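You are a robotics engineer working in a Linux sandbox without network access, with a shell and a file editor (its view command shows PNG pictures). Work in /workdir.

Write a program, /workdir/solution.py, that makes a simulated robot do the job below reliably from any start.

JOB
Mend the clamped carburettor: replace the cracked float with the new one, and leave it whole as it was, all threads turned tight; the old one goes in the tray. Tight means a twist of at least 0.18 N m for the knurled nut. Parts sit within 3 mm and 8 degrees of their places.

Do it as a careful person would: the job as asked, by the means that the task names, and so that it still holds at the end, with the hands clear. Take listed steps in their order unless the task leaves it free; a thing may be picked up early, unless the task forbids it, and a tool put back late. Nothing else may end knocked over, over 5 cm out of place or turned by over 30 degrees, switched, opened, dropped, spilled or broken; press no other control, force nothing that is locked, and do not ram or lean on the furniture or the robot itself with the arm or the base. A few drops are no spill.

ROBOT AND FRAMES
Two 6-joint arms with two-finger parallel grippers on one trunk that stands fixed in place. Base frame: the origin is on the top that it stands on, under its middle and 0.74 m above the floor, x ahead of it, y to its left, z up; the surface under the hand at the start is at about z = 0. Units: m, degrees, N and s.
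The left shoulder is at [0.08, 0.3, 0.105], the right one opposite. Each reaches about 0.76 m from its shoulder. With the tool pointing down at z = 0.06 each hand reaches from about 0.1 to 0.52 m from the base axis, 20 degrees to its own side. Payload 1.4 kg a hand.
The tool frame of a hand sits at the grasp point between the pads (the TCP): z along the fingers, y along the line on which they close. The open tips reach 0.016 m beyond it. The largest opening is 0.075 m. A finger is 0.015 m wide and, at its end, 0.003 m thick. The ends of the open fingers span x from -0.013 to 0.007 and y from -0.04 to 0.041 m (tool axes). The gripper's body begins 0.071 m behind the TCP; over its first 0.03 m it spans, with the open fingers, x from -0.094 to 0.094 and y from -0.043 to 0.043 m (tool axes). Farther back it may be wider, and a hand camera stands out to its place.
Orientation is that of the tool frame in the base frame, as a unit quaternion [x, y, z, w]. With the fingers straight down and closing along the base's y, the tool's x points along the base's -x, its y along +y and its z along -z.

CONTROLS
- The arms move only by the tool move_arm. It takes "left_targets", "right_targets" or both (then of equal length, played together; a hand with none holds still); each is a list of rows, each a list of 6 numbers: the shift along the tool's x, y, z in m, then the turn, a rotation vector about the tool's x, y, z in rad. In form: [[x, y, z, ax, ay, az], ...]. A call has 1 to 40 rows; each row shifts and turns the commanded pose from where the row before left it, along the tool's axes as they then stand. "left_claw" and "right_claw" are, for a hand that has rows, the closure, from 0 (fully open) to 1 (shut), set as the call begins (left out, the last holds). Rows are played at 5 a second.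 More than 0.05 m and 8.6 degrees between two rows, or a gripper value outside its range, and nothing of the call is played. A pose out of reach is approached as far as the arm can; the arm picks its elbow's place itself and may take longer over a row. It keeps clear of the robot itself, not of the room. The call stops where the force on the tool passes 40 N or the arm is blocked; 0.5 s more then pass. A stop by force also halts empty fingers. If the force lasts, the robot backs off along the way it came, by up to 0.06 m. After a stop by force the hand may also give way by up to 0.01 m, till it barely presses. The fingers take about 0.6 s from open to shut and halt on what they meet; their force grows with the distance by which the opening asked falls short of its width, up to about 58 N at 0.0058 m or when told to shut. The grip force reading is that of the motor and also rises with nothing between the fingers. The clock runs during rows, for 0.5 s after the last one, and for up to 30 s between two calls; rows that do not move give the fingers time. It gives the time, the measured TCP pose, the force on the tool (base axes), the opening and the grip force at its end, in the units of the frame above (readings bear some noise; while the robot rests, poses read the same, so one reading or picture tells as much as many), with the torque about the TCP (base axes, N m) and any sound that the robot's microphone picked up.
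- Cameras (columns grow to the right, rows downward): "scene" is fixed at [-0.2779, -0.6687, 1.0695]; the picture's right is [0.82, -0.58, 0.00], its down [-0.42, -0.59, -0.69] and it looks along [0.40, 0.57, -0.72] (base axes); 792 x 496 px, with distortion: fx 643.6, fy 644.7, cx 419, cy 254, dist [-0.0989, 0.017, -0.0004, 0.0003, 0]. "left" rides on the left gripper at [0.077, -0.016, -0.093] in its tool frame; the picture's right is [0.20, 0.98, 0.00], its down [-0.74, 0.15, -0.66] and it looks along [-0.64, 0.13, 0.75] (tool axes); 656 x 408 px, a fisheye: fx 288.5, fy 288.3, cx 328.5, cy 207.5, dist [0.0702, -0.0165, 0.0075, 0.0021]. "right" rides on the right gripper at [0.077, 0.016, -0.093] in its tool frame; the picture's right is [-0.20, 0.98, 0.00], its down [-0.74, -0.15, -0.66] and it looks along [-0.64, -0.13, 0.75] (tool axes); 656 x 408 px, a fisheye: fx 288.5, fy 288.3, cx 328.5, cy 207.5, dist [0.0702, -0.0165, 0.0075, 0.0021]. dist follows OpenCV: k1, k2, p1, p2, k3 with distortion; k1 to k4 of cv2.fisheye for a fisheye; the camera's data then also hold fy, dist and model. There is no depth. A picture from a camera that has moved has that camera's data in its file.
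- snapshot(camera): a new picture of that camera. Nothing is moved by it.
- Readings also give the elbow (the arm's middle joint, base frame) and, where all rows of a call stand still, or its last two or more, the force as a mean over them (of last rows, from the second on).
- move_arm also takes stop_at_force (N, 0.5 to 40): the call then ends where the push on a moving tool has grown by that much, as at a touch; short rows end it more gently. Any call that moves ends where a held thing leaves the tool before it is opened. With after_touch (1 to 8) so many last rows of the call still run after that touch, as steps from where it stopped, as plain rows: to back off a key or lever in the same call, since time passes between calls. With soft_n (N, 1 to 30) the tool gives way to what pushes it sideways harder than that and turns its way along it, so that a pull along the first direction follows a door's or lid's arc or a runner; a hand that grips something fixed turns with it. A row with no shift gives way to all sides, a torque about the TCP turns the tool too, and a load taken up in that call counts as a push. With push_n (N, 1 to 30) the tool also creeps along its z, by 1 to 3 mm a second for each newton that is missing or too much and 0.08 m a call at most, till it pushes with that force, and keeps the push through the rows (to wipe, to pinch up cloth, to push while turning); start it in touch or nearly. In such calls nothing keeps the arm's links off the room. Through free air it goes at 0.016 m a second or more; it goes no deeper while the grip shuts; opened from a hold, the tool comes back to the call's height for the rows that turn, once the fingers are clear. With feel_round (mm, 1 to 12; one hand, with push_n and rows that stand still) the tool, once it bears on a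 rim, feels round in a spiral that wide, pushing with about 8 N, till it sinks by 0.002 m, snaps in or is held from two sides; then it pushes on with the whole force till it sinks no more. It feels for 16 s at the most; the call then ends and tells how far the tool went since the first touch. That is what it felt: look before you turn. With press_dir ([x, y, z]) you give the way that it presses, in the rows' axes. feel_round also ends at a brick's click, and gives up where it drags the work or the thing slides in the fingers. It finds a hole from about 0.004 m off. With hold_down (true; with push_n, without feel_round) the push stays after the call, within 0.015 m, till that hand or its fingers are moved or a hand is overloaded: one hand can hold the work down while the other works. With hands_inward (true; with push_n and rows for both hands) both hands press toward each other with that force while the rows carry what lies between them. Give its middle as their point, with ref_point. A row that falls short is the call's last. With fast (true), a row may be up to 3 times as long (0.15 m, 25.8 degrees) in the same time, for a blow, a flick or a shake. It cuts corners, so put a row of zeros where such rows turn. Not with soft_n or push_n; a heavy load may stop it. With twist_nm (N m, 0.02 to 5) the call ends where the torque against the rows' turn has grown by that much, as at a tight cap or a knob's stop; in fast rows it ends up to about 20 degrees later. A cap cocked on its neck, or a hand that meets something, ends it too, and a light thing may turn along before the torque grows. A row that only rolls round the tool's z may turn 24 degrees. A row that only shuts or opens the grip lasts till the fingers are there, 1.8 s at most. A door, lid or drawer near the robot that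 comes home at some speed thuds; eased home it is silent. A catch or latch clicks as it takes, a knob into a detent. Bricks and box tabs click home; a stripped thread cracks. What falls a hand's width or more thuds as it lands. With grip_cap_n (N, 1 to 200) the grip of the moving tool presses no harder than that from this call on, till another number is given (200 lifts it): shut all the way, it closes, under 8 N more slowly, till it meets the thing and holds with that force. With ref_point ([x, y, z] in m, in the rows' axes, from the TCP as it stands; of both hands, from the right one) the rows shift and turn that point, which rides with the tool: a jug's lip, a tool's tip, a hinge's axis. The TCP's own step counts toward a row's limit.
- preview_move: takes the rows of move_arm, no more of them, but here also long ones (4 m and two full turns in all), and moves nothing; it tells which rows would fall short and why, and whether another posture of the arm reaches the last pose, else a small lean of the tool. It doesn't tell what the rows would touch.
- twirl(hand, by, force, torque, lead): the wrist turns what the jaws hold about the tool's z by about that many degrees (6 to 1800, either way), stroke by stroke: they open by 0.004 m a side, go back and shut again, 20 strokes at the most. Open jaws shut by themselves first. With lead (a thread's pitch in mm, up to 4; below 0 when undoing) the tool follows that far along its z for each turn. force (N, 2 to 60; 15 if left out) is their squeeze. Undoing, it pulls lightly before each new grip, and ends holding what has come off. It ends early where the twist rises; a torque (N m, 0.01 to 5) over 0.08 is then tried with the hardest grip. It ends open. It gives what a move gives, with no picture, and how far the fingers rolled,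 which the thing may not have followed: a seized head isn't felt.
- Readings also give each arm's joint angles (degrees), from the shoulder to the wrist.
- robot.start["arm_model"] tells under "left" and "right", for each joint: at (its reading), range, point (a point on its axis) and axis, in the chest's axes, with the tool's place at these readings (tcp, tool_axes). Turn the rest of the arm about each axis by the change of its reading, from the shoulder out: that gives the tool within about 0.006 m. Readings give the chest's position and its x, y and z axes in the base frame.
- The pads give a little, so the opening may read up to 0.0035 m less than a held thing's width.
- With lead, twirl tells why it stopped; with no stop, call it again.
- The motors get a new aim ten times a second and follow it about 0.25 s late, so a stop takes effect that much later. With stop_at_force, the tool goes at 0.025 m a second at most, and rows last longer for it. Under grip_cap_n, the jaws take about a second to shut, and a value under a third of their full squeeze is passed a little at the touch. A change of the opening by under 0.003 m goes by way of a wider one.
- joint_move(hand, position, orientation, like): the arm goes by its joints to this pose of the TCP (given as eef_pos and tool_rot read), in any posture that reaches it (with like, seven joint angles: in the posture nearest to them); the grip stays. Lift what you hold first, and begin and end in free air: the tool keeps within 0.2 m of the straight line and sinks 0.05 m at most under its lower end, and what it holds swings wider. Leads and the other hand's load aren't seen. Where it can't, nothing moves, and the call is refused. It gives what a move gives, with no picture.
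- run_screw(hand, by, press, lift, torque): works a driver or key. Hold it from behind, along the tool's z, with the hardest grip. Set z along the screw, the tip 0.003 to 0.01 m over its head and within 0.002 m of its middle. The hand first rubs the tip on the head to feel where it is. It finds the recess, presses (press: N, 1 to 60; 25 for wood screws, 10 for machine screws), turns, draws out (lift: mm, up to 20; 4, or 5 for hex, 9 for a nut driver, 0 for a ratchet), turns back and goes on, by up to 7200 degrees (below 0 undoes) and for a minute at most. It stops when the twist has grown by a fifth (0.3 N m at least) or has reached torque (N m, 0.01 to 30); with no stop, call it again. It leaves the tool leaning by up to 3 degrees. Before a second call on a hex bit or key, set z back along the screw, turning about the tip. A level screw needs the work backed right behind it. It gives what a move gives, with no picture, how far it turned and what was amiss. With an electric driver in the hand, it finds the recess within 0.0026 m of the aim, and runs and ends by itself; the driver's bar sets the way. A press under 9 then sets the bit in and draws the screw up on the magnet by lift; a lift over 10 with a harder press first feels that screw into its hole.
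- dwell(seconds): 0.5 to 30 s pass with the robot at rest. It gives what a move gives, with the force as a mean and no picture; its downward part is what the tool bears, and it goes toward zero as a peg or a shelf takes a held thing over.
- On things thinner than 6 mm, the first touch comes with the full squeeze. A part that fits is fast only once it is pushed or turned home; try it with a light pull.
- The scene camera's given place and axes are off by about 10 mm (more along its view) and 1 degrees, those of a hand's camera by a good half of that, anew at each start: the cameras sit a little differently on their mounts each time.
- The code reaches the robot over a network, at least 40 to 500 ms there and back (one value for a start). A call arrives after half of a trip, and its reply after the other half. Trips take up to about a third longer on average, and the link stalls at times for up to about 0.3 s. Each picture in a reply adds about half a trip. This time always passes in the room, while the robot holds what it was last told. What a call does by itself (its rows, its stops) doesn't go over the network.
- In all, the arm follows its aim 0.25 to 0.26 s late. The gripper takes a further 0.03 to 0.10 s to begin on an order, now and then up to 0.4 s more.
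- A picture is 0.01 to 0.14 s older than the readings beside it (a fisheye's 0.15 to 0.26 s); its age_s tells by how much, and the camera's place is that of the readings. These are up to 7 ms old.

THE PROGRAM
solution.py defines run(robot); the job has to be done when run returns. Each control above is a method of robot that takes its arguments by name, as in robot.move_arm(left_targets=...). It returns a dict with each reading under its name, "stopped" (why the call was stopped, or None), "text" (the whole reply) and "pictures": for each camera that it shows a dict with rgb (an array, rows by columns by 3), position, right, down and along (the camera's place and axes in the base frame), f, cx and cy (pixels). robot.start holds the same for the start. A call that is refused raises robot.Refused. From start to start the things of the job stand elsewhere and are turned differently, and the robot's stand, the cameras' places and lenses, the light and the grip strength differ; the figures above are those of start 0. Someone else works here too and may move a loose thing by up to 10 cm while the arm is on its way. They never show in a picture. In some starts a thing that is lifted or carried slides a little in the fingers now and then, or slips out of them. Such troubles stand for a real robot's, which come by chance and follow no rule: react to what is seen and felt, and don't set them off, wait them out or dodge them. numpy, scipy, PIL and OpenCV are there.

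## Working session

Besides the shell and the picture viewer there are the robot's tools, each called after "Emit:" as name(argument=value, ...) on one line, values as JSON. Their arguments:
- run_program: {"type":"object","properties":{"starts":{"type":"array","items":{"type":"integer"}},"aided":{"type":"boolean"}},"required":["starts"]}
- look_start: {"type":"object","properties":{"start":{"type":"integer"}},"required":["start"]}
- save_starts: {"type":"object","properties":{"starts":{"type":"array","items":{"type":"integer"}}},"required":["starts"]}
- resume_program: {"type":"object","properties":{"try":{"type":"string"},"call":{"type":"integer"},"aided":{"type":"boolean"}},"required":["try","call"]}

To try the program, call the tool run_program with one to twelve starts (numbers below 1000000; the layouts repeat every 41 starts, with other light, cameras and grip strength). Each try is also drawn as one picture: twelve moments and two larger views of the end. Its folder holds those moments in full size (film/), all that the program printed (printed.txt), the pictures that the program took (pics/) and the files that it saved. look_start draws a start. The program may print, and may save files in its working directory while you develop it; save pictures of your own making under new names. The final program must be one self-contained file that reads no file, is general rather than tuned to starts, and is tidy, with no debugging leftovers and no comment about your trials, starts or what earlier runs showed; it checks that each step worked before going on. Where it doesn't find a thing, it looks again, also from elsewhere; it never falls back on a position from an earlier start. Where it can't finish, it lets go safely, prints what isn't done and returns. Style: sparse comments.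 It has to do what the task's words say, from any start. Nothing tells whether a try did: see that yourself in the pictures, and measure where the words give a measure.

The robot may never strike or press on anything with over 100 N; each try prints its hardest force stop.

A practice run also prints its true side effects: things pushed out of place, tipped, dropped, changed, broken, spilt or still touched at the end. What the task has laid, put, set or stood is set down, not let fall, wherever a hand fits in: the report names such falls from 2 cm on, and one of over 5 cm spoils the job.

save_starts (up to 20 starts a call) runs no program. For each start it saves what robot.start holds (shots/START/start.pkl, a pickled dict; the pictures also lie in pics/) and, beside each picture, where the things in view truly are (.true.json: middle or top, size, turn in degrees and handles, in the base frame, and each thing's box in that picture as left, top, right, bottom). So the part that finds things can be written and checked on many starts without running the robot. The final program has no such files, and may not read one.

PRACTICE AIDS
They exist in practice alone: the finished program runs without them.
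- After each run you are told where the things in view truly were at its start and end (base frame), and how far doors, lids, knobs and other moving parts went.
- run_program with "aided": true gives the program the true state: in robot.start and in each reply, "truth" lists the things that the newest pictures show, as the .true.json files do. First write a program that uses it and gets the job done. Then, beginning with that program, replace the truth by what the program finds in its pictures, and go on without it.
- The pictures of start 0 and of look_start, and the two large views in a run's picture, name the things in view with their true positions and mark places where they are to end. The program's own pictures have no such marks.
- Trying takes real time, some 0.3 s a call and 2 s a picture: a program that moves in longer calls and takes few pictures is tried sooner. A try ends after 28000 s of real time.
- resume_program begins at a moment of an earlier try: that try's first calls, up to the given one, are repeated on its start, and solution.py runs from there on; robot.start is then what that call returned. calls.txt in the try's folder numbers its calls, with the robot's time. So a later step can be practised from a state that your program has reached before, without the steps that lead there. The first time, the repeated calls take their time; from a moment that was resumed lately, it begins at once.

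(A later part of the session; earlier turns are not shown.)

```bash
cd /workdir; cat src/d_search.py src/e_arm.py
```

```text
# ---------------------------------------------------------------- searching

def frame(length, width, height, margin):
    """Pairs of points just inside and just outside a level rectangle (mm)."""
    t = np.linspace(-0.8, 0.8, 6)
    sides = [(np.c_[t, np.full(6, s)], (0, s)) for s in (-1, 1)] + [(np.c_[np.full(6, s), t], (s, 0)) for s in (-1, 1)]
    return [np.vstack([np.c_[p * [length / 2, width / 2] + np.multiply(n, way * margin), np.full(6, height)]
                       for p, n in sides]) * MM for way in (-1, 1)]


def ring(radius, near, far, margin):
    """Such pairs round a drum that is seen from +x, with the heights of its near and far outline."""
    a = np.linspace(0, 2 * np.pi, 14, endpoint=False)
    z = far + (near - far) * np.clip(0.5 + 2 * np.cos(a), 0, 1)
    return [np.c_[r * np.cos(a), r * np.sin(a), z] * MM for r in (radius - margin, radius + margin)]


def grid(centre, half, step):
    x, y = (c + np.arange(-h, h + 1e-9, step) for c, h in zip(centre, np.broadcast_to(half, 2)))
    return np.stack(np.meshgrid(x, y), -1).reshape(-1, 2)


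def likeness(view, pattern, xy, yaw, floor):
    """How well a pattern of contrasts shows at each of many places on a floor, from -1 to 1."""
    if yaw is None:
        yaw = np.arctan2(*(view.T[:2, 3] - xy).T[::-1])
    turn = np.exp(1j * np.broadcast_to(yaw, len(xy)))[:, None]
    score = 0
    for channel, full, weight, pair in pattern:
        pixels = []
        for P in pair:
            flat = (P[:, 0] + 1j * P[:, 1]) * turn + (xy[:, :1] + 1j * xy[:, 1:])
            z = np.broadcast_to(P[:, 2] + floor, flat.shape)
            pixels.append(view.pixels(inv(view.T), np.dstack([flat.real, flat.imag, z])))
        seen = view.shows(pixels[0]) & view.shows(pixels[1])
        score += weight * (np.clip(view.contrast(channel, *pixels) / full, -1, 1) * seen).mean(1)
    return score


def sweep(view, pattern, places, yaws=(None,), count=3, floor=0.0):
    """The best few (score, pose) of a pattern among the places."""
    chunks = np.array_split(places, 1 + len(places) // 4000)
    score = np.array([np.concatenate([likeness(view, pattern, xy, yaw, floor) for xy in chunks]) for yaw in yaws])
    top, which, found = score.max(0), score.argmax(0), []
    for _ in range(count):
        i = top.argmax()
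        found.append((top[i], upright(places[i], floor, yaws[which[i]] or 0)))
        top[np.linalg.norm(places - places[i], axis=1) < 0.025] = -1
    return found


def distinct(found, least, apart):
    """Of some (score, place), those with more than some score that have no better one close by."""
    kept = []
    for score, place in sorted(found, key=lambda f: -f[0]):
        if score > least and all(dist(place, other) > apart for _, other in kept):
            kept.append((score, place))
    return kept


def likeliest(found, least):
    """The places of the best two among some (score, pose)."""
    return [xy for _, xy in distinct([(score, T[:2, 3]) for score, T in found], least, 0.05)[:2]]


def on_leaflet(pair, x, y):
    return [apply(pose(rot([60 * DEG, 0, 0]), UP * 8 * MM), P + [x * MM, y * MM, 0]) for P in pair]


LEAFLET = np.array([(x, y, z) for x in (-210, 210) for y, z in ((-3, 0), (145, 265), (190, 0))]) * MM
LEAFLET_PATTERN = [('pale', 25, 0.5, on_leaflet(frame(420, 290, 0, 9), 0, 145)),
                   ('gold', 60, 0.25, on_leaflet(frame(122, 98, 0, 8), 135, 59)),
                   ('pale', 60, 0.25, on_leaflet(frame(122, 98, 0, 8), 135, 59)[::-1])]
PLATE_PATTERN = [('gold', 30, 1, frame(120, 100, 5, 9))]
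TRAY_PATTERN = [('scarlet', 40, 1, frame(110, 90, 12, 12))]
BENCH = (0.24, 0.0), (0.22, 0.46)
TRAY = np.vstack([box(110, 80, 0, 24), box(100, 90, 0, 24), box(107, 87, 0, 24)])
TRAY_FLOOR = 0.004
GASKET = 0.066
STUD_TOP = 0.106
BODY = np.vstack([lathe((29, 58), (29, 68)), box(44, 80, 20, 52)])


def tray_model(view, T):
    return [(*view.outline(T, TRAY), 'red', None)]


# Ways in which the top of a fallen part may point.
SIDEWAYS = [pointing(yaw) for yaw in np.arange(0, 360, 30) * DEG]
ANY_WAY = [UP, -UP] + [pointing(yaw, lean * DEG) for lean in (16, 34, 90, 146, 164) for yaw in np.arange(0, 360, 45) * DEG]
LOOSE = [8 * MM] * 3 + [8 * DEG] * 2 + [1e-4]


class Part:
    """A round loose part; its frame stands at the middle of its underside."""

    def __init__(self, name, profile, holes, rims, pattern, finish, seat, play):
        self.name, self.pattern, self.finish = name, pattern, finish
        self.solid = lathe(*profile)
        self.radius, self.height = self.solid[:, [0, 2]].max(0)
        self.opening = min(2 * self.radius + 0.028, OPEN)
        self.holes = [lathe(hole) for hole in holes]
        self.rims = [(lathe((r, z)), least, most) for r, z, least, most in rims]
        self.blind = len(holes) == 1
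        self.reversible = not self.blind and holes[0][0] == holes[1][0]
        self.seat, self.play = seat * MM, play * MM
        self.place, self.lift = None, 0.0
        self.fallen, self.axis, self.duds, self.leniency = False, None, [], 0.0

    def lose(self, near):
        self.place, self.fallen, self.axis = np.array(near[:2]), True, None

    def centre(self, T):
        return apply(T, UP * self.height / 2)

    def posed(self, centre, axis):
        R = rot(UP * np.arctan2(axis[1], axis[0])) @ rot([0, angle(axis, UP), 0])
        return pose(R, centre - axis * self.height / 2)

    def silhouette(self, view, T):
        return [(*view.outline(T, self.solid, 2), 'colour', None)]

    def model(self, view, T):
        facing = unit(inv(T)[:3, 3] - UP * self.height / 2)[2]
        holes = [hole for hole in self.holes if facing * np.sign(hole[0, 2] - self.height / 2) > 0.3]
        return self.silhouette(view, T) + [(*view.outline(T, hole, 1.5), 'colour', None) for hole in holes]

    def features(self, view, T):
        """The model with the rims of the part's ends, which stand out more from the bench than its sides do."""
        facing = unit(inv(T)[:3, 3] - UP * self.height / 2)[2]
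        return self.model(view, T) + [(*view.outline(T, rim, 1.5), 'colour', None)
                                      for rim, least, most in self.rims if least <= facing <= most]

    def merit(self, fit):
        """How well a fit's edges show, less what speaks against it in the colour and grain within the outline."""
        view, (*tints, grain) = fit.view, self.finish
        inside = cv2.erode(view.cover(np.zeros_like(view.hidden), fit.T, self.solid, 0), np.ones((5, 5), np.uint8))
        uv = np.argwhere(inside)[:, ::-1]
        uv = uv[view.shows(uv)]
        edges = [(view.pixels(fit.T, P)[None], normal) for P, normal, _ in fit.visible() if len(P)]
        if len(uv) < 20 or fit.count < 25 or not edges:
            return 0.0
        shown = (fit.support + np.mean([view.agreement(*edge).mean() for edge in edges])) / 2
        tint = np.abs(np.subtract([np.median(sample(view.channels[c], uv[None])) for c in ('gold', 'scarlet')], tints))
        rough = np.percentile(view.roughness(uv), 40) - grain
        hidden = 0.7 - fit.count / sum(len(edge[0]) for edge in fit.model(view, fit.T))
        return shown - np.maximum(tint - [7, 20], 0).sum() / 60 - max(rough, 0) / 30 - max(hidden, 0) / 2

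    def candidates(self, view, places):
        """Likely (score, centre) of the part standing at some places."""
        return [(score, self.centre(T)) for score, T in sweep(view, self.pattern, places, count=4) if score > 0.4]

    def strays(self, view, places, stride):
        """Likely (score, centre) of the fallen part, from how its edges and colour show round some places."""
        tints = cv2.blur(np.dstack([view.channels['gold'], view.channels['scarlet']]), (5, 5))
        window = np.pad(grid((0, 0), stride / 2, stride / 16), ((0, 0), (0, 1)))[:, None]
        world, found = inv(view.T), []
        for xy in places:
            for axis in [UP, -UP] + SIDEWAYS:
                centre = np.r_[xy, self.height / 2 if axis[2] ** 2 > 0.5 else self.radius]
                T = world @ self.posed(centre, axis)
                P, normal = (np.vstack(a)[::2] for a in list(zip(*self.features(view, T)))[:2])
                middles = view.pixels(world, centre + window)
                spokes = view.pixels(T, P) - view.pixels(world, centre)
                seen = view.shows(middles + spokes)
                score = (view.agreement(middles + spokes, normal) * seen).sum(1) / np.maximum(seen.sum(1), 0.8 * len(P))
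                tint = np.abs(np.median(sample(tints, middles + spokes[::4] * 0.67), 1) - self.finish[:2])
                score -= np.maximum(tint - [10, 20], 0).sum(1) / 100
                found.append((score.max(), centre + window[score.argmax(), 0]))
        return distinct(found, 0.25, 0.025)[:4]

    def fit(self, view, centre, axis, *options):
        standing, lying = [0.02, 0.02, 0.006, 0.7 * DEG, 0.7 * DEG], [0.006, 0.02, 0.02, 10 * DEG, 1.5 * DEG]
        spread = (standing if abs(axis[2]) > 0.5 else lying) + [1e-4]
        return Fit(view, self.features, inv(view.T) @ self.posed(centre, axis), spread, *options)

    def fits(self, view, centre):
        """Fits of the part round a likely centre: upright, or also upside down and on its side once it has fallen."""
        ray = centre - view.T[:3, 3]
        ray /= ray[2]
        standing, lying = (centre + ray * (z - centre[2]) for z in (self.height / 2, self.radius))
        starts = [(standing, UP)]
        if self.fallen:
            sides = sorted(SIDEWAYS, key=lambda axis: -self.fit(view, lying, axis, 9, ()).contrast)
            starts += [(standing, -UP)] + [(lying, axis) for axis in sides[:4]]
        for start, axis in starts:
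            yield best(self.fit(view, start + ray * z * MM, axis, 7 if self.fallen else 4) for z in (0, 6, -6, 12, -12))

    def loose_fits(self, view, centres):
        """Fits of the part leaning any way, round some likely centres."""
        rough = [Fit(view, self.features, inv(view.T) @ self.posed(centre, axis), LOOSE, 12, (4,))
                 for centre in centres for axis in ANY_WAY]
        for start in sorted(rough, key=lambda fit: -fit.support)[:8]:
            yield best(Fit(view, self.features, farther(start.T, factor), LOOSE, 3) for factor in (0.94, 1, 1.06))

    def top(self, view, T):
        """Which way the top of a fitted part points; only its dark hole tells the ends of a blind nut apart."""
        axis, centre = T[:3, 2], self.centre(T)
        facing = axis @ unit(view.T[:3, 3] - centre)
        if self.blind and abs(facing) > 0.3:
            face = inv(view.T) @ self.posed(centre, axis * np.sign(facing)) @ pose(None, UP * self.height)
            core, rim = (sample(view.channels['light'], view.pixels(face, [lathe((r, z)) for z in (-1.5, 0, 1.5)]))
                         for r in (2.8, 6.5))
            darkness = np.percentile(core / (rim + 1), 75, axis=1).min()
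            dbg('hole', darkness, abs(facing))
            return axis * np.sign(facing) * (-1 if darkness < 0.8 else 1)
        if self.blind or self.reversible:
            return axis * np.sign(axis @ (UP if self.axis is None or abs(axis[2]) > 0.5 else self.axis) or 1)
        return axis


def make_parts():
    knob = (10.1, 0), (12.55, 2.5), (12.55, 14.5), (12.3, 14.9)
    bell = (25.9, 0), (25.9, 1), (25, 29), (23.5, 32.5), (20, 34)
    drum = (17.5, 0), (19.3, 0.7), (20, 2.5), (20.5, 11), (20, 19.5), (19.3, 21.3), (17.5, 22)
    bore = (7, 0.7), (7, 21.3)
    nut = Part('nut', knob, [(4.75, 0)], [(12.55, 1.8, -1, -0.3), (12.5, 14.9, 0.3, 1)],
               [('gold', 30, 1, ring(12.5, 1, 14, 3))], finish=(60, -35, 40), seat=100, play=0.03)
    cup = Part('cup', bell, [(23.8, 0), (5.2, 34)], [(26.1, 0, -1, -0.3), (5.2, 32.5, -1, -0.8), (23.8, 32.5, 0.3, 1)],
               [('pale', 30, 0.6, ring(24, 30, 33, 5)), ('pale', 40, 0.4, ring(6, 34, 34, 4)[::-1])],
               finish=(5, -2, 20), seat=66, play=0.1)
    old = Part('cracked float', drum, bore, [],
               [('dark', 12, 0.4, ring(20, 1, 20, 4)), ('light', 25, 0.6, ring(8, 22, 22, 5)[::-1])],
               finish=(26, -6, 8), seat=66, play=0.4)
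    new = Part('new float', drum, bore, [], [('gold', 30, 1, ring(20, 1, 20, 4))], finish=(61, -32, 35), seat=66, play=0.4)
    return nut, cup, old, new


def carburettor_model(mounted):
    """Edges of the carburettor with these parts on it (float, cup, nut), from the top down."""
    stud = (4.7, 104.7), (3.4, 106)
    raised = [part.solid + UP * (part.seat + part.lift) for part in mounted]
    gasket = lathe((26.3, 66)), 'red'
    layers = [lambda: [(lathe((5.6, 66), (5.6, 94), *stud), 'yellow'), gasket],
              lambda: [(lathe((5.6, 88), (5.6, 94), *stud), 'colour'), (raised[0], None), gasket],
              lambda: [(lathe((4.7, 100), *stud), 'yellow'), (raised[1], 'colour')],
              lambda: [(raised[2], 'yellow'), (raised[1], 'colour')]][len(mounted)]()
    layers += [(BODY, None), (box(120, 100, 0, 8), 'yellow')]

    def model(view, T):
        mask, edges = view.hidden.copy(), []
        for solid, channel in layers:
            if channel:
                edges.append((*view.outline(T, solid, 2), channel, mask.copy()))
            view.cover(mask, T, solid)
        return edges
    return model


# ---------------------------------------------------------------- arms

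JOINTS = [0, 1, 3, 4, 5, 6]
FRICTION = np.radians([0.65, 1.05, 1.15, 1.5, 1.3, 1.5])


class Chain:
    """Kinematics of one arm, from the robot's own model."""

    def __init__(self, start, side):
        model = start['arm_model'][side]
        chest = pose(np.array(start['chest axes']).T, start['chest position'])
        self.zero = np.radians(model['at'])[JOINTS]
        self.low, self.high = np.radians(np.add(model['range'], [2.5, -2.5]))[JOINTS].T
        self.points = apply(chest, model['point'])[JOINTS]
        self.axes = unit(np.array(model['axis'])[JOINTS] @ chest[:3, :3].T)
        self.tool = chest @ pose(Rotation.from_matrix(np.array(model['tool_axes']).T).as_matrix(), model['tcp'])
        self.base = self.points[0, :2]

    def links(self, q):
        T = [np.eye(4)]
        for axis, point, angle in zip(self.axes, self.points, q - self.zero):
            R = rot(axis * angle)
            T.append(T[-1] @ pose(R, point - R @ point))
        return np.array(T)

    def forward(self, q):
        return self.links(q)[-1] @ self.tool

    def solve(self, T, q, offsets=0.0, limited=True):
        """Joint readings for a tool pose; at a joint's limit the tool leans rather than miss the point."""
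        weight = np.array([1, 1, 1, 0.01, 0.01, 0.01])
        low, high = (self.low, self.high) if limited else (-np.inf, np.inf)
        for _ in range(25):
            L = self.links(q + offsets)
            F = L[-1] @ self.tool
            axes = np.einsum('kij,kj->ki', L[:6, :3, :3], self.axes)
            points = np.einsum('kij,kj->ki', L[:6, :3, :3], self.points) + L[:6, :3, 3]
            J = np.c_[np.cross(axes, F[:3, 3] - points), axes] * weight
            error = np.r_[T[:3, 3] - F[:3, 3], rotvec(T[:3, :3] @ F[:3, :3].T)] * weight
            step = np.linalg.solve(J @ J.T + 1e-9 * np.eye(6), J @ error)
            J[((q >= high) & (step > 0)) | ((q <= low) & (step < 0))] = 0
            step = np.linalg.solve(J @ J.T + 1e-9 * np.eye(6), J @ error)
            size = np.abs(step).max()
            q = np.clip(q + step * min(1, 0.4 / (size + 1e-12)), low, high)
            if size < 2e-4:
                break
        return q

    def bearing(self, xy):
        return np.arctan2(xy[1] - self.base[1], xy[0] - self.base[0])

    def posture(self, T, offsets=0.0):
        """Like solve, but from scratch."""
        q, bearing = self.zero.copy(), self.bearing(T[:3, 3])
        swing = bearing - self.bearing(self.tool[:3, 3])
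        q[0] += swing * self.axes[0, 2]
        q[5] += wrap(heading(T) - heading(self.tool) - swing) * self.axes[5, 2]
        return self.solve(T, np.clip(q, self.low, self.high), offsets)


class Arm:
    """One arm with its camera. Poses are true ones: the joint readings plus their offsets."""

    def __init__(self, robot, side):
        self.robot, self.side = robot, side
        self.chain = Chain(robot.start, side)
        self.offsets = np.zeros(6)
        self.friction = np.array([FRICTION, FRICTION])
        self.load = self.grip = self.dropped = self.sighting = None
        self.snags, self.bars = [], []
        self.astray = self.closed = self.short = False
        self.note(robot.start)
        self.command = self.reported
        self.camera = self.find_camera(View(robot.start['pictures'][side]))

    def note(self, reply):
        side = self.side
        self.reported = pose(Rotation.from_quat(reply[side + '_tool_rot']).as_matrix(), reply[side + '_eef_pos'])
        self.q = self.chain.solve(self.reported, np.radians(reply[side + '_joint angles'])[JOINTS], limited=False)
        self.width = reply[side + '_width']
        self.force, self.torque = np.array(reply[side + '_ft_force']), np.array(reply[side + '_wrist_torque'])

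    @property
    def tool(self):
        return self.chain.forward(self.q + self.offsets)

    @property
    def carried(self):
        return self.tool @ self.grip

    @property
    def pitch(self):
        """How far the load leans away from the camera when the fingers point straight down."""
        return np.arctan2(-self.grip[0, 2], -self.grip[2, 2])

    def hold(self, part, where):
        """Note a load that lay at a true pose as the fingers closed; they centre it and set it square to the pads."""
        seen = inv(self.tool) @ where
        axis = unit(seen[:3, 2] * [1, 0, 1])
        R = rot([0, np.arctan2(axis[0], axis[2]), 0])
        self.load, self.grip = part, pose(R, part.centre(seen) * [1, 0, 1] - axis * part.height / 2)
        part.place, part.duds, part.leniency = None, [], 0.0

    def find_camera(self, view):
        """The camera's place on the hand, from where it sees the open fingers."""
        nominal = inv(view.T) @ self.reported
        model = gripper_model(OPEN, 1 if self.side == 'left' else -1)
        P, normal = (np.vstack(a) for a in list(zip(*model(view, nominal)))[:2])
        shifts = (np.indices((15, 15, 15)).reshape(3, -1, 1).T.swapaxes(0, 1) - 7) * 2 * MM
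        uv = view.pixels(nominal, P + shifts)
        score = np.clip(view.contrast('dark', uv - 3 * normal, uv + 3 * normal), -10, 15).mean(1)
        guess = nominal @ pose(None, shifts[score.argmax(), 0])
        fit = Fit(view, model, guess, [6 * MM] * 3 + [0.7 * DEG] * 3, reaches=(8, 8, 6, 4, 3, 2, 2))
        dbg('camera', self.side, fit.support, difference(nominal, fit.T) * 1000)
        return inv(fit.T)

    def offsets_for(self, carb):
        """Joint offsets with which the last sighting of the carburettor fits this pose of it."""
        q, tool = self.sighting
        return self.chain.solve(carb @ tool, q, limited=False) - q

    def register(self, T):
        """Note that the camera sees the carburettor at this pose."""
        self.sighting = self.q, inv(self.camera @ T)

    def look(self):
        view = View(self.robot.snapshot(camera=self.side)['pictures'][self.side])
        view.T = self.tool @ self.camera
        cover_fingers(view, inv(self.camera), self.width)
        dbg_view(self, view)
        return view

    def lean(self, T):
        """How far the tool would fall short of a pose, as an angle."""
        F = self.chain.forward(self.chain.posture(T, self.offsets) + self.offsets)
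        return angle(F[:3, 2], T[:3, 2]) + np.linalg.norm(F[:3, 3] - T[:3, 3]) / 0.1

    def barred(self, xy):
        """How often the hand has found no way to a part at this place."""
        return sum(dist(xy, place) < 0.025 for place in self.bars)

    def reaches(self, poses):
        """Whether the robot itself finds nothing of its own in the way through some true poses."""
        q, path = self.q, [self.command]
        for T in poses[::-1 - len(poses) // 40][::-1]:
            q = self.chain.solve(T, q, self.offsets)
            path.append(self.chain.forward(q))
        rows = [difference(A, B).tolist() for A, B in zip(path, path[1:])]
        return not rows or not any('short' in key for key in self.robot.preview_move(**{self.side + '_targets': rows}))

    def play(self, path, opening=None, **options):
        """Command reported poses as they are. False if the robot ended the move early."""
        rows, whole, stopped = [], True, ''
        for T in path:
            only_rolls = np.abs(difference(self.command, T)[:5]).max() < 1e-9
            for step in line(self.command, T, 0.045, (20.1 if only_rolls else 8.4) * DEG):
                rows.append(difference(self.command, step).round(8).tolist())
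                self.command = step
        if opening is not None:
            options[self.side + '_claw'] = float(np.clip(1 - opening / OPEN, 0, 1))
            self.closed = opening == 0
        while rows and whole:
            reply = self.robot.move_arm(**{self.side + '_targets': rows[:40]}, **options)
            self.note(reply)
            rows, stopped = rows[40:], reply['stopped'] or ''
            self.short = any('reach' in key for key in reply)
            whole = not stopped and not self.short
        if not whole:
            self.command, self.astray = self.reported, True
        if self.load and (self.width < 2 * self.load.radius - 6 * MM or 'left the tool' in stopped):
            self.dropped, self.load = self.load, None
            self.dropped.lose(self.tool[:3, 3])
            raise Setback(f'the {self.dropped.name} slipped from the fingers')
        return whole

    def roll(self, turn, **options):
        """Turn about the tool's own axis; clockwise from above counts positive."""
        return self.play([rolled(self.command, turn * share) for share in (0.5, 1, 1, 1)], **options)

    def follow(self, poses, free=True, **options):
        """Pass through true poses, with each joint's command led by its friction."""
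        Q = [self.q]
        for T in poses or [self.tool]:
            Q.append(self.chain.solve(T, Q[-1], self.offsets))
        steps = np.diff(Q, axis=0)
        led = Q[1:] + np.where(steps > 0, *self.friction) * np.tanh(steps / (0.08 * DEG))
        whole = self.play([self.chain.forward(q) for q in (*led, led[-1], Q[-1])], **options)
        dbg_follow(self, Q, led, free and whole)
        if self.short or free and not whole:
            self.snags += poses[-1:]
        if free and not whole:
            raise Blocked('the arm was held up')
        if free and np.abs(self.q - Q[-1]).max() > 2.8 * DEG:
            self.astray = True
        elif free:
            for j in np.flatnonzero((np.abs(steps[-1]) > 0.1 * DEG) & (np.abs(steps[-3:].sum(0)) > 0.6 * DEG)):
                way = int(steps[-1, j] < 0)
                lag = np.clip((led[-1, j] - self.q[j]) * np.sign(steps[-1, j]), 0.3 * DEG, 2.2 * DEG)
                self.friction[way, j] += 0.25 * (lag - self.friction[way, j])
        return whole

    def glide(self, T, step=6 * MM, **options):
        return self.follow(line(self.tool, T, step), **options)

    def relax(self, **options):
        """Stop pressing on whatever the tool touches."""
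        self.play([self.reported], **options)

    def resume(self):
        """Tie the commanded pose to a known one again where it is in doubt; only in free air."""
        if self.astray:
            T = self.reported
            self.note(self.robot.joint_move(hand=self.side, position=T[:3, 3].tolist(),
                                            orientation=Rotation.from_matrix(T[:3, :3]).as_quat().tolist()))
            self.command, self.astray = T, False

    def shut(self, part, squeeze):
        """Close the fingers, and tell whether they met something of the part's width."""
        self.play([self.command], opening=0, grip_cap_n=squeeze)
        dbg('shut', part.name, self.width)
        return -4 * MM < self.width - 2 * part.radius < 2.5 * MM

    def release(self):
        self.load = None
        self.play([self.command], opening=max(self.width, 0.025) + 16 * MM)
```

```bash
cd /workdir; cat src/f_bench.py
```

```text
# ---------------------------------------------------------------- the bench

HIGH = 0.15
# An outline seen from close by lies a little inside the true one, so the part seems farther off than it is.
NEAR_SCALE = 0.993
TURNS = np.radians([0, 30, -30, 60, -60, 90, -90])
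# The mast between the arms leans backward: middle, radius and top of some drums that hold it.
MAST = [((0, 0), 0.054, 0.065), ((-0.005, 0), 0.04, 0.14), ((-0.035, 0), 0.05, 0.25), ((-0.07, 0), 0.05, 0.36)]
# Points on a finger, and on the gripper's body and camera, in the tool frame.
FINGER, WRIST = (np.vstack([np.linspace(a, b, 7) for a, b in lines]) * MM for lines in (
    (((-7, 3, 16), (-75, 18, -65)), ((7, 3, 16), (8, 25, -70))),
    (((-94, 0, -71), (-80, 60, -71)), ((8, 0, -80), (94, 0, -75)), ((94, 30, -75), (94, 30, -115)),
     ((-94, 0, -71), (-120, 0, -190)))))


def hand(opening=OPEN):
    return np.vstack([points for side in (-1, 1) for points in (finger(FINGER, side, opening), finger(WRIST, side, 0))])


class Bench:
    """Where things are known or thought to be, and how to move among them."""

    def __init__(self, robot):
        self.robot = robot
        self.arms = [Arm(robot, side) for side in ('left', 'right')]
        self.parts = self.nut, self.cup, self.old, self.new = make_parts()
        self.mounted = [self.old, self.cup, self.nut]
        self.carb = self.leaflet = self.tray = None
        self.leaflet_score, self.tray_score, self.scene_error = 0.25, 0.4, np.zeros(2)
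        self.taken = []

    def gaps(self, P, ignore=()):
        """Least distance of some points from each of the things that stand about."""
        drums = list(MAST)
        for arm in self.arms:
            drums += [(arm.chain.base + (0, side), 0.06, 0.01) for side in (-0.06, 0.06)]
            drums.append((arm.chain.base, 0.068, 0.13) if arm in ignore else (arm.chain.base, 0.1, 0.5))
        drums += [(p.place, p.radius, p.height) for p in self.parts if p.place is not None and p not in ignore]
        if self.tray is not None and 'tray' not in ignore:
            drums.append((self.tray[:2, 3], 0.07, 0.024))
        if self.carb is not None and 'carburettor' not in ignore:
            drums += [(self.carb[:2, 3], radius, top) for radius, top in ((0.075, 0.012), (0.05, 0.07), (0.028, 0.115))]
        gaps = [np.maximum(np.linalg.norm(P[:, :2] - xy, axis=1) - radius, P[:, 2] - top).min()
                for xy, radius, top in drums]
        return np.array(gaps + [self.off_leaflet(P).min() - 0.012])

    def off_leaflet(self, P):
        """How far each of some points lies outside the leaflet."""
        if self.leaflet is None:
            return np.ones(len(P))
        x, y, z = apply(inv(self.leaflet), P).T
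        return np.max([np.abs(x) - 0.21, (z - 0.008) / 2 - y * 0.866, -y, y - 0.19, z - 0.265], 0)

    def headroom(self, arm, T):
        return self.gaps(apply(T, hand()), [arm, 'carburettor']).min()

    def in_tray(self, xy):
        return self.tray is not None and (np.abs(apply(inv(self.tray), [*xy, 0])[:2]) < [0.042, 0.032]).all()

    def on_carb(self, xy):
        return dist(xy, self.carb[:3, 3]) < 0.03

    def strain(self, arm, poses, part=None):
        """How much speaks against some tool poses at one place; under 4 is good."""
        xy, yaw = poses[0][:2, 3], heading(poses[0])
        ignore = [arm, part] + ['tray'] * int(self.in_tray(xy)) + ['carburettor'] * self.on_carb(xy)
        gaps = np.min([self.gaps(apply(T, hand(part.opening if part else OPEN)), ignore) for T in poses], 0)
        snags = sum(dist(xy, T[:3, 3]) < 0.03 and abs(wrap(heading(T) - yaw)) < 20 * DEG for T in arm.snags)
        turn = abs(wrap(yaw - arm.chain.bearing(xy)))
        crowding = np.maximum(0.02 - gaps, 0).sum() / 0.006 + np.maximum(-gaps, 0).sum() / 0.002
        return turn / 2 + arm.lean(poses[-1]) / DEG + crowding + 4 * snags

    def stance(self, arm, xy, part=None):
        """Strain and heading of the best way for this arm to work at a place from straight above."""
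        heights = (0.085, 0.138) if self.on_carb(xy) else (0.02, 0.055)
        return min((self.strain(arm, [down(xy, z, yaw) for z in heights], part), yaw)
                   for yaw in arm.chain.bearing(xy) + TURNS)

    def withdraw(self, arms):
        for arm in arms:
            if np.linalg.norm((arm.tool - self.home(arm))[:3, 3]) > 0.03:
                self.swing(arm, self.home(arm))

    def travel(self, arm, goal):
        self.withdraw(other for other in self.arms if other is not arm)
        self.swing(arm, goal)

    def swing(self, arm, goal):
        if arm.astray:
            arm.glide(shifted(arm.tool, UP * max(0, min(0.03, HIGH - arm.tool[2, 3]))), free=False)
            arm.resume()
        for start in (arm.tool, backed(arm.tool, 0.05), shifted(arm.tool, (self.home(arm) - arm.tool)[:3, 3] / 4)):
            for route in self.routes(arm, start, goal):
                route = join([arm.tool, start], 0.01) + route
                if arm.reaches(route):
                    return arm.follow(route)
        arm.snags.append(goal)
        raise Blocked('the robot is in its own way')

    def routes(self, arm, start, goal):
        """Ways to rise, swing round the arm's base over everything but the leaflet, and come down; the best first."""
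        chain, z = arm.chain, max(HIGH, goal[2, 3])
        if arm.load:
            z = max(z, STUD_TOP + 0.016 + apply(arm.grip, arm.load.solid)[:, 2].max())
        ends = np.array([(dist(T[:3, 3], chain.base), chain.bearing(T[:3, 3]),
                          wrap(heading(T) - chain.bearing(T[:3, 3]))) for T in (start, goal)])
        if dist(start[:3, 3], goal[:3, 3]) < 0.025 and abs(ends[1, 2] - ends[0, 2]) < 10 * DEG:
            z = max(start[2, 3], goal[2, 3])
        options = []
        for tuck in [0.6] + [r for r in (0.32, 0.28, 0.24, 0.2, 0.16) if r < ends[:, 0].max()]:
            knots = [ends[0], *np.minimum(ends, [tuck, np.inf, np.inf]), ends[1]]
            polar = [ends[0]]
            for a, b in zip(knots, knots[1:]):
                rows = np.abs(b - a) / [0.03, 5.5 * DEG, 7 * DEG]
                polar += list(np.linspace(a, b, int(np.ceil(max(rows[0], rows[1] + rows[2]))) + 1)[1:])
            path = [down(chain.base + r * np.array([np.cos(b), np.sin(b)]), z, b + turn) for r, b, turn in polar]
            room = np.array([self.headroom(arm, T) for T in path])
            options.append((min(room.min() - min(room[0], room[-1], 0.025), -0.002) + tuck / 100, path))
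        options.sort(key=lambda option: -option[0])
        return [join([start, path[0]], 0.02) + path[1:] + join([path[-1], goal], 0.02)
                for room, path in options if room > options[0][0] - 0.015]

    def home(self, arm):
        out = np.sign(arm.chain.base[1]) * 40 * DEG
        return down(arm.chain.base + 0.16 * np.array([np.cos(out), np.sin(out)]), HIGH, out)

    def overview(self, picture):
        """Note the leaflet, the tray and the carburettor's likely places in a picture of the scene camera."""
        view = View(picture)
        view.T[:2, 3] += self.scene_error
        (score, T), = sweep(view, LEAFLET_PATTERN, grid((0.33, 0.15), (0.13, 0.3), 0.01),
                            np.arange(-126, -53, 4) * DEG, 1)
        dbg('leaflet', score, T[:2, 3], heading(T) / DEG)
        if score > self.leaflet_score:
            self.leaflet, self.leaflet_score = T, min(score, 0.6)
        self.cover_leaflet(view)
        plates = sweep(view, PLATE_PATTERN, grid(*BENCH, 0.008), np.arange(0, 180, 15) * DEG)
        (score, T), = sweep(view, TRAY_PATTERN, grid(*BENCH, 0.012), np.arange(0, 180, 20) * DEG, 1)
        dbg('tray', score, T[:2, 3], 'plates', [(round(s, 2), T[:2, 3]) for s, T in plates])
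        if score > self.tray_score:
            self.tray, self.tray_score = T, score
        return view, plates

    def fresh_overview(self):
        self.withdraw(self.arms)
        return self.overview(self.robot.snapshot(camera='scene')['pictures']['scene'])

    def cover_leaflet(self, view):
        if self.leaflet is not None:
            view.cover(view.hidden, inv(view.T) @ self.leaflet @ pose(None, [0, 0.015, 0]), LEAFLET, 0)
        return view

    def cover_carb(self, view):
        solids = [lathe((28, 0), (28, 66)), BODY, lathe((9, 66), (9, 108))]
        for solid in solids + [part.solid + UP * part.seat for part in self.mounted]:
            view.cover(view.hidden, inv(view.T) @ self.carb, solid, 0)
        return view

    def cover_fixtures(self, view):
        view.cover(view.hidden, inv(view.T) @ self.carb, box(116, 96, 0, 8), 0)
        return self.cover_leaflet(self.cover_carb(view))

    def vantage(self, arm, xy, back=0.03):
        """A pose from which the hand's camera has a good view round a place."""
        bearing = arm.chain.bearing(xy)
        reach = np.clip(dist(xy, arm.chain.base) - back, 0.15, 0.32)
        for r in np.arange(reach, 0.149, -0.02):
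            T = down(arm.chain.base + r * np.array([np.cos(bearing), np.sin(bearing)]), HIGH, bearing)
            if self.headroom(arm, T) > 0.02:
                break
        return T

    def nearest(self, xy):
        return min(self.arms, key=lambda arm: dist(xy, arm.chain.base))

    def lookouts(self, hints):
        """Bring a hand to one place after another to look from: over the hints first, then all over the bench."""
        posts = [(self.nearest(xy), xy, 0.03) for xy in hints]
        posts += [(arm, arm.chain.base + radius * pointing(-np.sign(arm.chain.base[1]) * bearing * DEG)[:2], 0)
                  for radius, bearings in ((0.16, (-20, 25, 70)), (0.27, (-20, 25, 70)), (0.2, (-65, 100)))
                  for arm in self.arms for bearing in bearings]
        for arm, xy, back in posts:
            try:
                self.travel(arm, self.vantage(arm, xy, back))
            except Blocked:
                continue
            yield arm

    def fit_carb(self, view, guess, search=12):
        model, spread = carburettor_model(self.mounted), [0.01] * 3 + [3 * DEG] * 3
        first = Fit(view, model, inv(view.T) @ guess, spread, search)
        if first.count < 80 or first.shares[-1] < 0.4:
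            return None
        # The plate alone leaves the tilt uncertain, and the top may then settle on wrong edges.
        fits = [Fit(view, model, nudge(first.T, np.radians([0, 0, 0, a, b, 0])), spread, reaches=(4, 3, 2, 2))
                for a, b in ((0, 0), (2, 0), (-2, 0), (0, 2), (0, -2))]
        fit = max([first] + fits, key=lambda fit: fit.count and fit.support + np.mean(fit.shares))
        dbg('carb fit', len(self.mounted), round(fit.support, 2), np.array(fit.shares), fit.count)
        return fit if fit.support > 0.45 and fit.shares[-1] > 0.65 else None

    def seek_carb(self, view, centre, half):
        for score, T in sweep(view, PLATE_PATTERN, grid(centre, half, 0.006), np.arange(0, 180, 7.5) * DEG, 2):
            dbg('plate', score, T[:2, 3], heading(T) / DEG)
            for guess in (T, T @ upright((0, 0), 0, np.pi / 2)) if score > 0.35 else ():
                fit = self.fit_carb(view, guess, 20)
                if fit:
                    return fit

    def place_carb(self, near):
        """Put the carburettor where the arms' sightings of it ask for the least joint offsets."""
        arms = [arm for arm in self.arms if arm.sighting]
        x = least_squares(lambda x: np.concatenate([arm.offsets_for(upright(x[:2], 0, x[2])) for arm in arms]),
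                          [*near[:2, 3], heading(near)], diff_step=1e-3, max_nfev=8).x
        self.carb = upright(x[:2], 0, x[2])
        for arm in arms:
            arm.offsets = arm.offsets_for(self.carb)
        dbg('carb', x[:2] * 1000, x[2] / DEG, *[arm.offsets / DEG for arm in arms])

    def find_carb(self, plates):
        for arm in self.lookouts(likeliest(plates, 0.45)):
            fit = self.seek_carb(self.cover_leaflet(arm.look()), arm.tool[:2, 3], 0.16)
            if fit and dist(arm.tool[:3, 3], (fit.view.T @ fit.T)[:3, 3]) > 0.065:
                self.travel(arm, self.vantage(arm, (fit.view.T @ fit.T)[:2, 3]))
                fit = self.seek_carb(self.cover_leaflet(arm.look()), arm.tool[:2, 3], 0.16)
            if fit:
                break
        else:
            raise GiveUp('the carburettor is nowhere to be seen')
        for other in self.arms:
            other.sighting = None
        arm.register(fit.T)
        self.place_carb(fit.view.T @ fit.T)

    def survey(self):
        """Find the carburettor, correct the scene camera by it, and find the other things."""
        pictures = [self.robot.start['pictures']['scene']]
        plates = self.overview(pictures[0])[1]
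        self.withdraw(self.arms)
        pictures.append(self.robot.snapshot(camera='scene')['pictures']['scene'])
        plates += self.overview(pictures[1])[1]
        self.find_carb(plates)
        for xy in likeliest(plates, 0.6)[:1]:
            if dist(xy, self.carb[:3, 3]) < 0.06:
                self.scene_error += self.carb[:2, 3] - xy
        self.leaflet_score, self.tray_score = 0.25, 0.4
        self.seek(self.new, [self.overview(picture)[0] for picture in pictures])

    def sight(self, arm):
        """Look at the carburettor, and correct the arm's offsets by it."""
        view, known = arm.look(), arm.sighting is not None
        if arm.load:
            self.check_grip(arm, view)
        fit = known and self.fit_carb(view, self.carb) or self.seek_carb(view, self.carb[:2, 3], 0.12)
        if not fit:
            self.find_carb(self.fresh_overview()[1])
            raise Setback('the carburettor was not where it had been')
        T = min((rolled(fit.T, turn) for turn in (0, np.pi)),
                key=lambda T: abs(wrap(heading(view.T @ T) - heading(self.carb))))
        seen = view.T @ T
        dbg('sight', arm.side, 'off by', (apply(seen, UP * STUD_TOP) - apply(self.carb, UP * STUD_TOP)) * 1000)
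        shift = dist(apply(seen, UP * STUD_TOP), self.carb[:2, 3]) + 0.1 * abs(wrap(heading(seen) - heading(self.carb)))
        moved = shift > (0.025 if known else 0.075)
        for other in self.arms if moved else ():
            other.sighting = None
        arm.register(T)
        if moved or not known:
            self.place_carb(seen)
        arm.offsets = arm.offsets_for(self.carb)
        view.T = arm.tool @ arm.camera
        dbg('offsets', arm.offsets / DEG)
        dbg_held(self, arm)
        if moved:
            raise Setback('the carburettor has been moved')
        return view

    def gauge(self, view, part):
        """Measure how far a part stands over its seat; False if it is not seen on the carburettor."""
        seat = inv(view.T) @ shifted(self.carb, UP * part.seat)
        spread = [part.play, part.play, 2 * MM, 0.1 * DEG, 0.1 * DEG, 1e-4]
        fit = best(Fit(view, part.silhouette, seat @ pose(None, UP * lift * MM), spread, reaches=(3, 2, 2))
                   for lift in (0, 2, 4, 6, 8))
        dbg('gauge', part.name, fit.support, fit.count, (inv(seat) @ fit.T)[:3, 3] * 1000, part.merit(fit))
        if fit.support > 0.5:
            part.lift = (inv(seat) @ fit.T)[2, 3]
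        return fit.support > 0.5

    def check_grip(self, arm, view):
        """Measure how the load sits in the fingers, where it may have slid, and mask it in the view."""
        part, spread = arm.load, [4 * MM, 0.5 * MM, 4 * MM, 0.3 * DEG, DEG, 1e-4]
        fits = [Fit(view, part.model, inv(arm.camera) @ shifted(arm.grip, UP * slide * MM), spread, 9)
                for slide in (0, 6, 12, 18)]
        fit = fits[0] if fits[0].support > best(fits).support - 0.1 else best(fits)
        dbg('grip', part.name, np.array([f.support for f in fits]), (arm.camera @ fit.T)[:3, 3] * 1000, difference(arm.grip, arm.camera @ fit.T) * 1000)
        if fit.support > 0.35:
            arm.grip = arm.camera @ farther(fit.T, NEAR_SCALE)
        view.cover(view.hidden, inv(arm.camera) @ arm.grip, part.solid, 3)

    def spot(self, view, part, around, half, expected=None):
        """True pose of a loose part near a place, or None; from a flat angle, an earlier finding counts for more."""
        others = [p for p in self.parts if p is not part and p.place is not None and not p.fallen
                  and abs(p.finish[0] - part.finish[0]) < 10]
        if part.fallen:
            stride = min(half / 2, 0.028)
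            places = grid(around, half - stride / 2, stride)
            places = places[self.off_leaflet(np.pad(places, ((0, 0), (0, 1)))) > -stride]
            candidates = part.strays(view, places, stride)
        else:
            candidates = part.candidates(view, grid(around, half, 0.002))
        if expected is not None and all(dist(centre, around) > 0.012 for _, centre in candidates):
            candidates.append((0.5, part.centre(expected)))
        trust = 0.15 if view.T[2, 2] > -0.55 else 0.05
        found = [((0.58 if part.fallen else 0.54) - part.leniency, None)]
        for score, centre in candidates:
            if any(dist(centre, p.place) < p.radius + part.radius / 2 for p in others):
                continue
            prior = 0.2 * (score - 0.6) - 0.12 * sum(dist(centre, xy) < 0.02 for xy in part.duds)
            fits = [(prior, fit) for fit in part.fits(view, centre)]
            if part.fallen and self.gaps(centre[None] * [1, 1, 0], [part, *self.arms]).min() < part.radius + 0.01:
                fits += [(prior - 0.12, fit) for fit in part.loose_fits(view, [centre])]
            for bonus, fit in fits:
                T = view.T @ fit.T
                P = apply(T, part.solid)
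                dbg('spot', part.name, round(score, 2), bonus, np.array(fit.shares), fit.count, part.centre(T) * 1000, T[:3, 2], part.merit(fit))
                if expected is not None and dist(part.centre(T), around) < 0.025:
                    alike = T[:3, 2] @ expected[:3, 2]
                    bonus += trust * ((abs(alike) if part.blind or part.reversible else alike) > 0.9)
                if abs(P[:, 2].min()) < 0.03 and self.off_leaflet(P).min() > -0.025:
                    found.append((part.merit(fit) + bonus - 0.04 * (abs(T[2, 2]) < 0.5), T))
        T = max(found, key=lambda f: f[0])[1]
        dbg('spotted', part.name, max(f[0] for f in found), T is not None and part.centre(T) * 1000)
        return part.posed(part.centre(T), part.top(view, T)) if T is not None and part.fallen else T

    def perched(self, view, part):
        """True pose of a part that has fallen on top of the carburettor, or None."""
        xy, found = self.carb[:2, 3], [(0.55, None)]
        starts = [T for _, T in sweep(view, part.pattern, grid(xy, 0.024, 0.002), count=1, floor=part.seat + 3 * MM)]
        for fit in part.loose_fits(view, [part.centre(T) for T in starts + [upright(xy, part.seat + 3 * MM)]]):
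            T = view.T @ fit.T
            dbg('perched', part.name, np.array(fit.shares), fit.count, (part.centre(T) - [*xy, 0]) * 1000, T[:3, 2], part.merit(fit))
            if self.on_carb(part.centre(T)) and -0.012 < apply(T, part.solid)[:, 2].min() - part.seat < 0.028:
                found.append((part.merit(fit), T))
        T = max(found, key=lambda f: f[0])[1]
        return T if T is None else part.posed(part.centre(T), part.top(view, T))

    def scan(self, arm, part, around, half, expected=None):
        view, found = arm.look(), None
        if part.fallen and dist(arm.tool[:3, 3], self.carb[:3, 3]) < 0.06 and arm.tool[2, 3] > 0.11:
            found = self.perched(view, part)
        if found is None:
            if half > 0.05:
                (self.cover_carb if part.fallen else self.cover_fixtures)(view)
            found = self.spot(view, part, around, half, expected)
        return found

    def seek(self, part, scenes=()):
        """Find a part that is not where it was, or whose place is not yet known."""
        hints, part.place = [] if part.place is None else [part.place], None
        likely = [found for scene in scenes or self.fresh_overview()[:1]
                  for found in sweep(self.cover_fixtures(scene), part.pattern, grid(*BENCH, 0.003), count=2)]
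        dbg('hints', [(round(s, 2), T[:2, 3]) for s, T in likely])
        for part.leniency in (0, 0.07):
            for arm in self.lookouts(likeliest(likely, 0.55) + hints):
                found = self.scan(arm, part, arm.tool[:2, 3], 0.18)
                if found is not None:
                    part.place = part.centre(found)[:2]
                    return
            part.duds, part.fallen = part.duds[:-2], True
        raise GiveUp(f'the {part.name} is nowhere to be seen')

    def find_tray(self, arm):
        """Look for the tray from where the hand is; the view if it shows."""
        view = self.cover_fixtures(arm.look())
        if arm.load:
            self.check_grip(arm, view)
        (score, T), = sweep(view, TRAY_PATTERN, grid(arm.tool[:2, 3], 0.15, 0.006), np.arange(0, 180, 9) * DEG, 1)
        spread = [0.02, 0.02, 0.01, DEG, DEG, 10 * DEG]
        guesses = [T @ upright((0, 0), z, turn) for z in (0, -0.008, 0.008) for turn in (0, np.pi / 2)]
        guesses += [] if self.tray is None else [self.tray]
        fit = best(Fit(view, tray_model, inv(view.T) @ guess, spread, 18, (8, 6, 4, 3, 2)) for guess in guesses)
        found = view.T @ fit.T
        dbg('tray', score, fit.support, fit.count, found[:3, 3] * 1000)
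        if score > 0.35 and fit.support > 0.45:
            self.tray, self.tray_score = upright(found[:2, 3], found[2, 3], heading(found)), 1
            return view

    def seek_tray(self):
        self.tray, self.tray_score = None, 0.4
        self.fresh_overview()
        for arm in self.lookouts([] if self.tray is None else [self.tray[:2, 3]]):
            if self.find_tray(arm):
                return
        raise GiveUp('the tray is nowhere to be seen')

    def bare(self, view, xy, radius):
        """Whether the bench shows no sharp edges round a place."""
        spots = grid(xy, radius, 2 * MM)
        spots = spots[np.linalg.norm(spots - xy, axis=1) < radius]
        uv = view.pixels(inv(view.T), np.c_[spots, np.zeros(len(spots))])
        uv = uv[view.shows(uv)]
        return not len(uv) or np.percentile(view.roughness(uv), 97) < 30

    def free_spot(self, part, arms, tilts=(0,)):
        """A clear place on the bench, near the carburettor, where these arms can work with the hand so tilted."""
        spots = grid((0.2, 0), (0.1, 0.44), 0.02)
        reach = np.array([np.linalg.norm(spots - arm.chain.base, axis=1) for arm in arms])
        room = np.array([self.gaps(np.array([[*xy, 0.0]]), [part, *arms]).min() for xy in spots]) - part.radius
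        cost = np.linalg.norm(spots - self.carb[:2, 3], axis=1) / 0.1 + np.maximum(0.06 - room, 0) / 0.01
        cost += (np.maximum(reach - 0.34, 0) + np.maximum(0.17 - reach, 0)).sum(0) / 0.03
        cost += np.maximum(spots[:, 0] - 0.26, 0) / 0.04
        for xy in self.taken:
            cost += 10 * (np.linalg.norm(spots - xy, axis=1) < 0.05)

        def strain(arm, xy):
            if not any(tilts):
                return self.stance(arm, xy, part)[0]
            return max(self.strain(arm, [down(xy, 0.02, arm.chain.bearing(xy) + turn, tilt)], part)
                       for turn in TURNS[-2:] for tilt in tilts)

        ranked = cost.argsort()[:60 if any(tilts) else 8]
        return spots[min(ranked, key=lambda i: cost[i] + sum(strain(arm, spots[i]) for arm in arms))]
```

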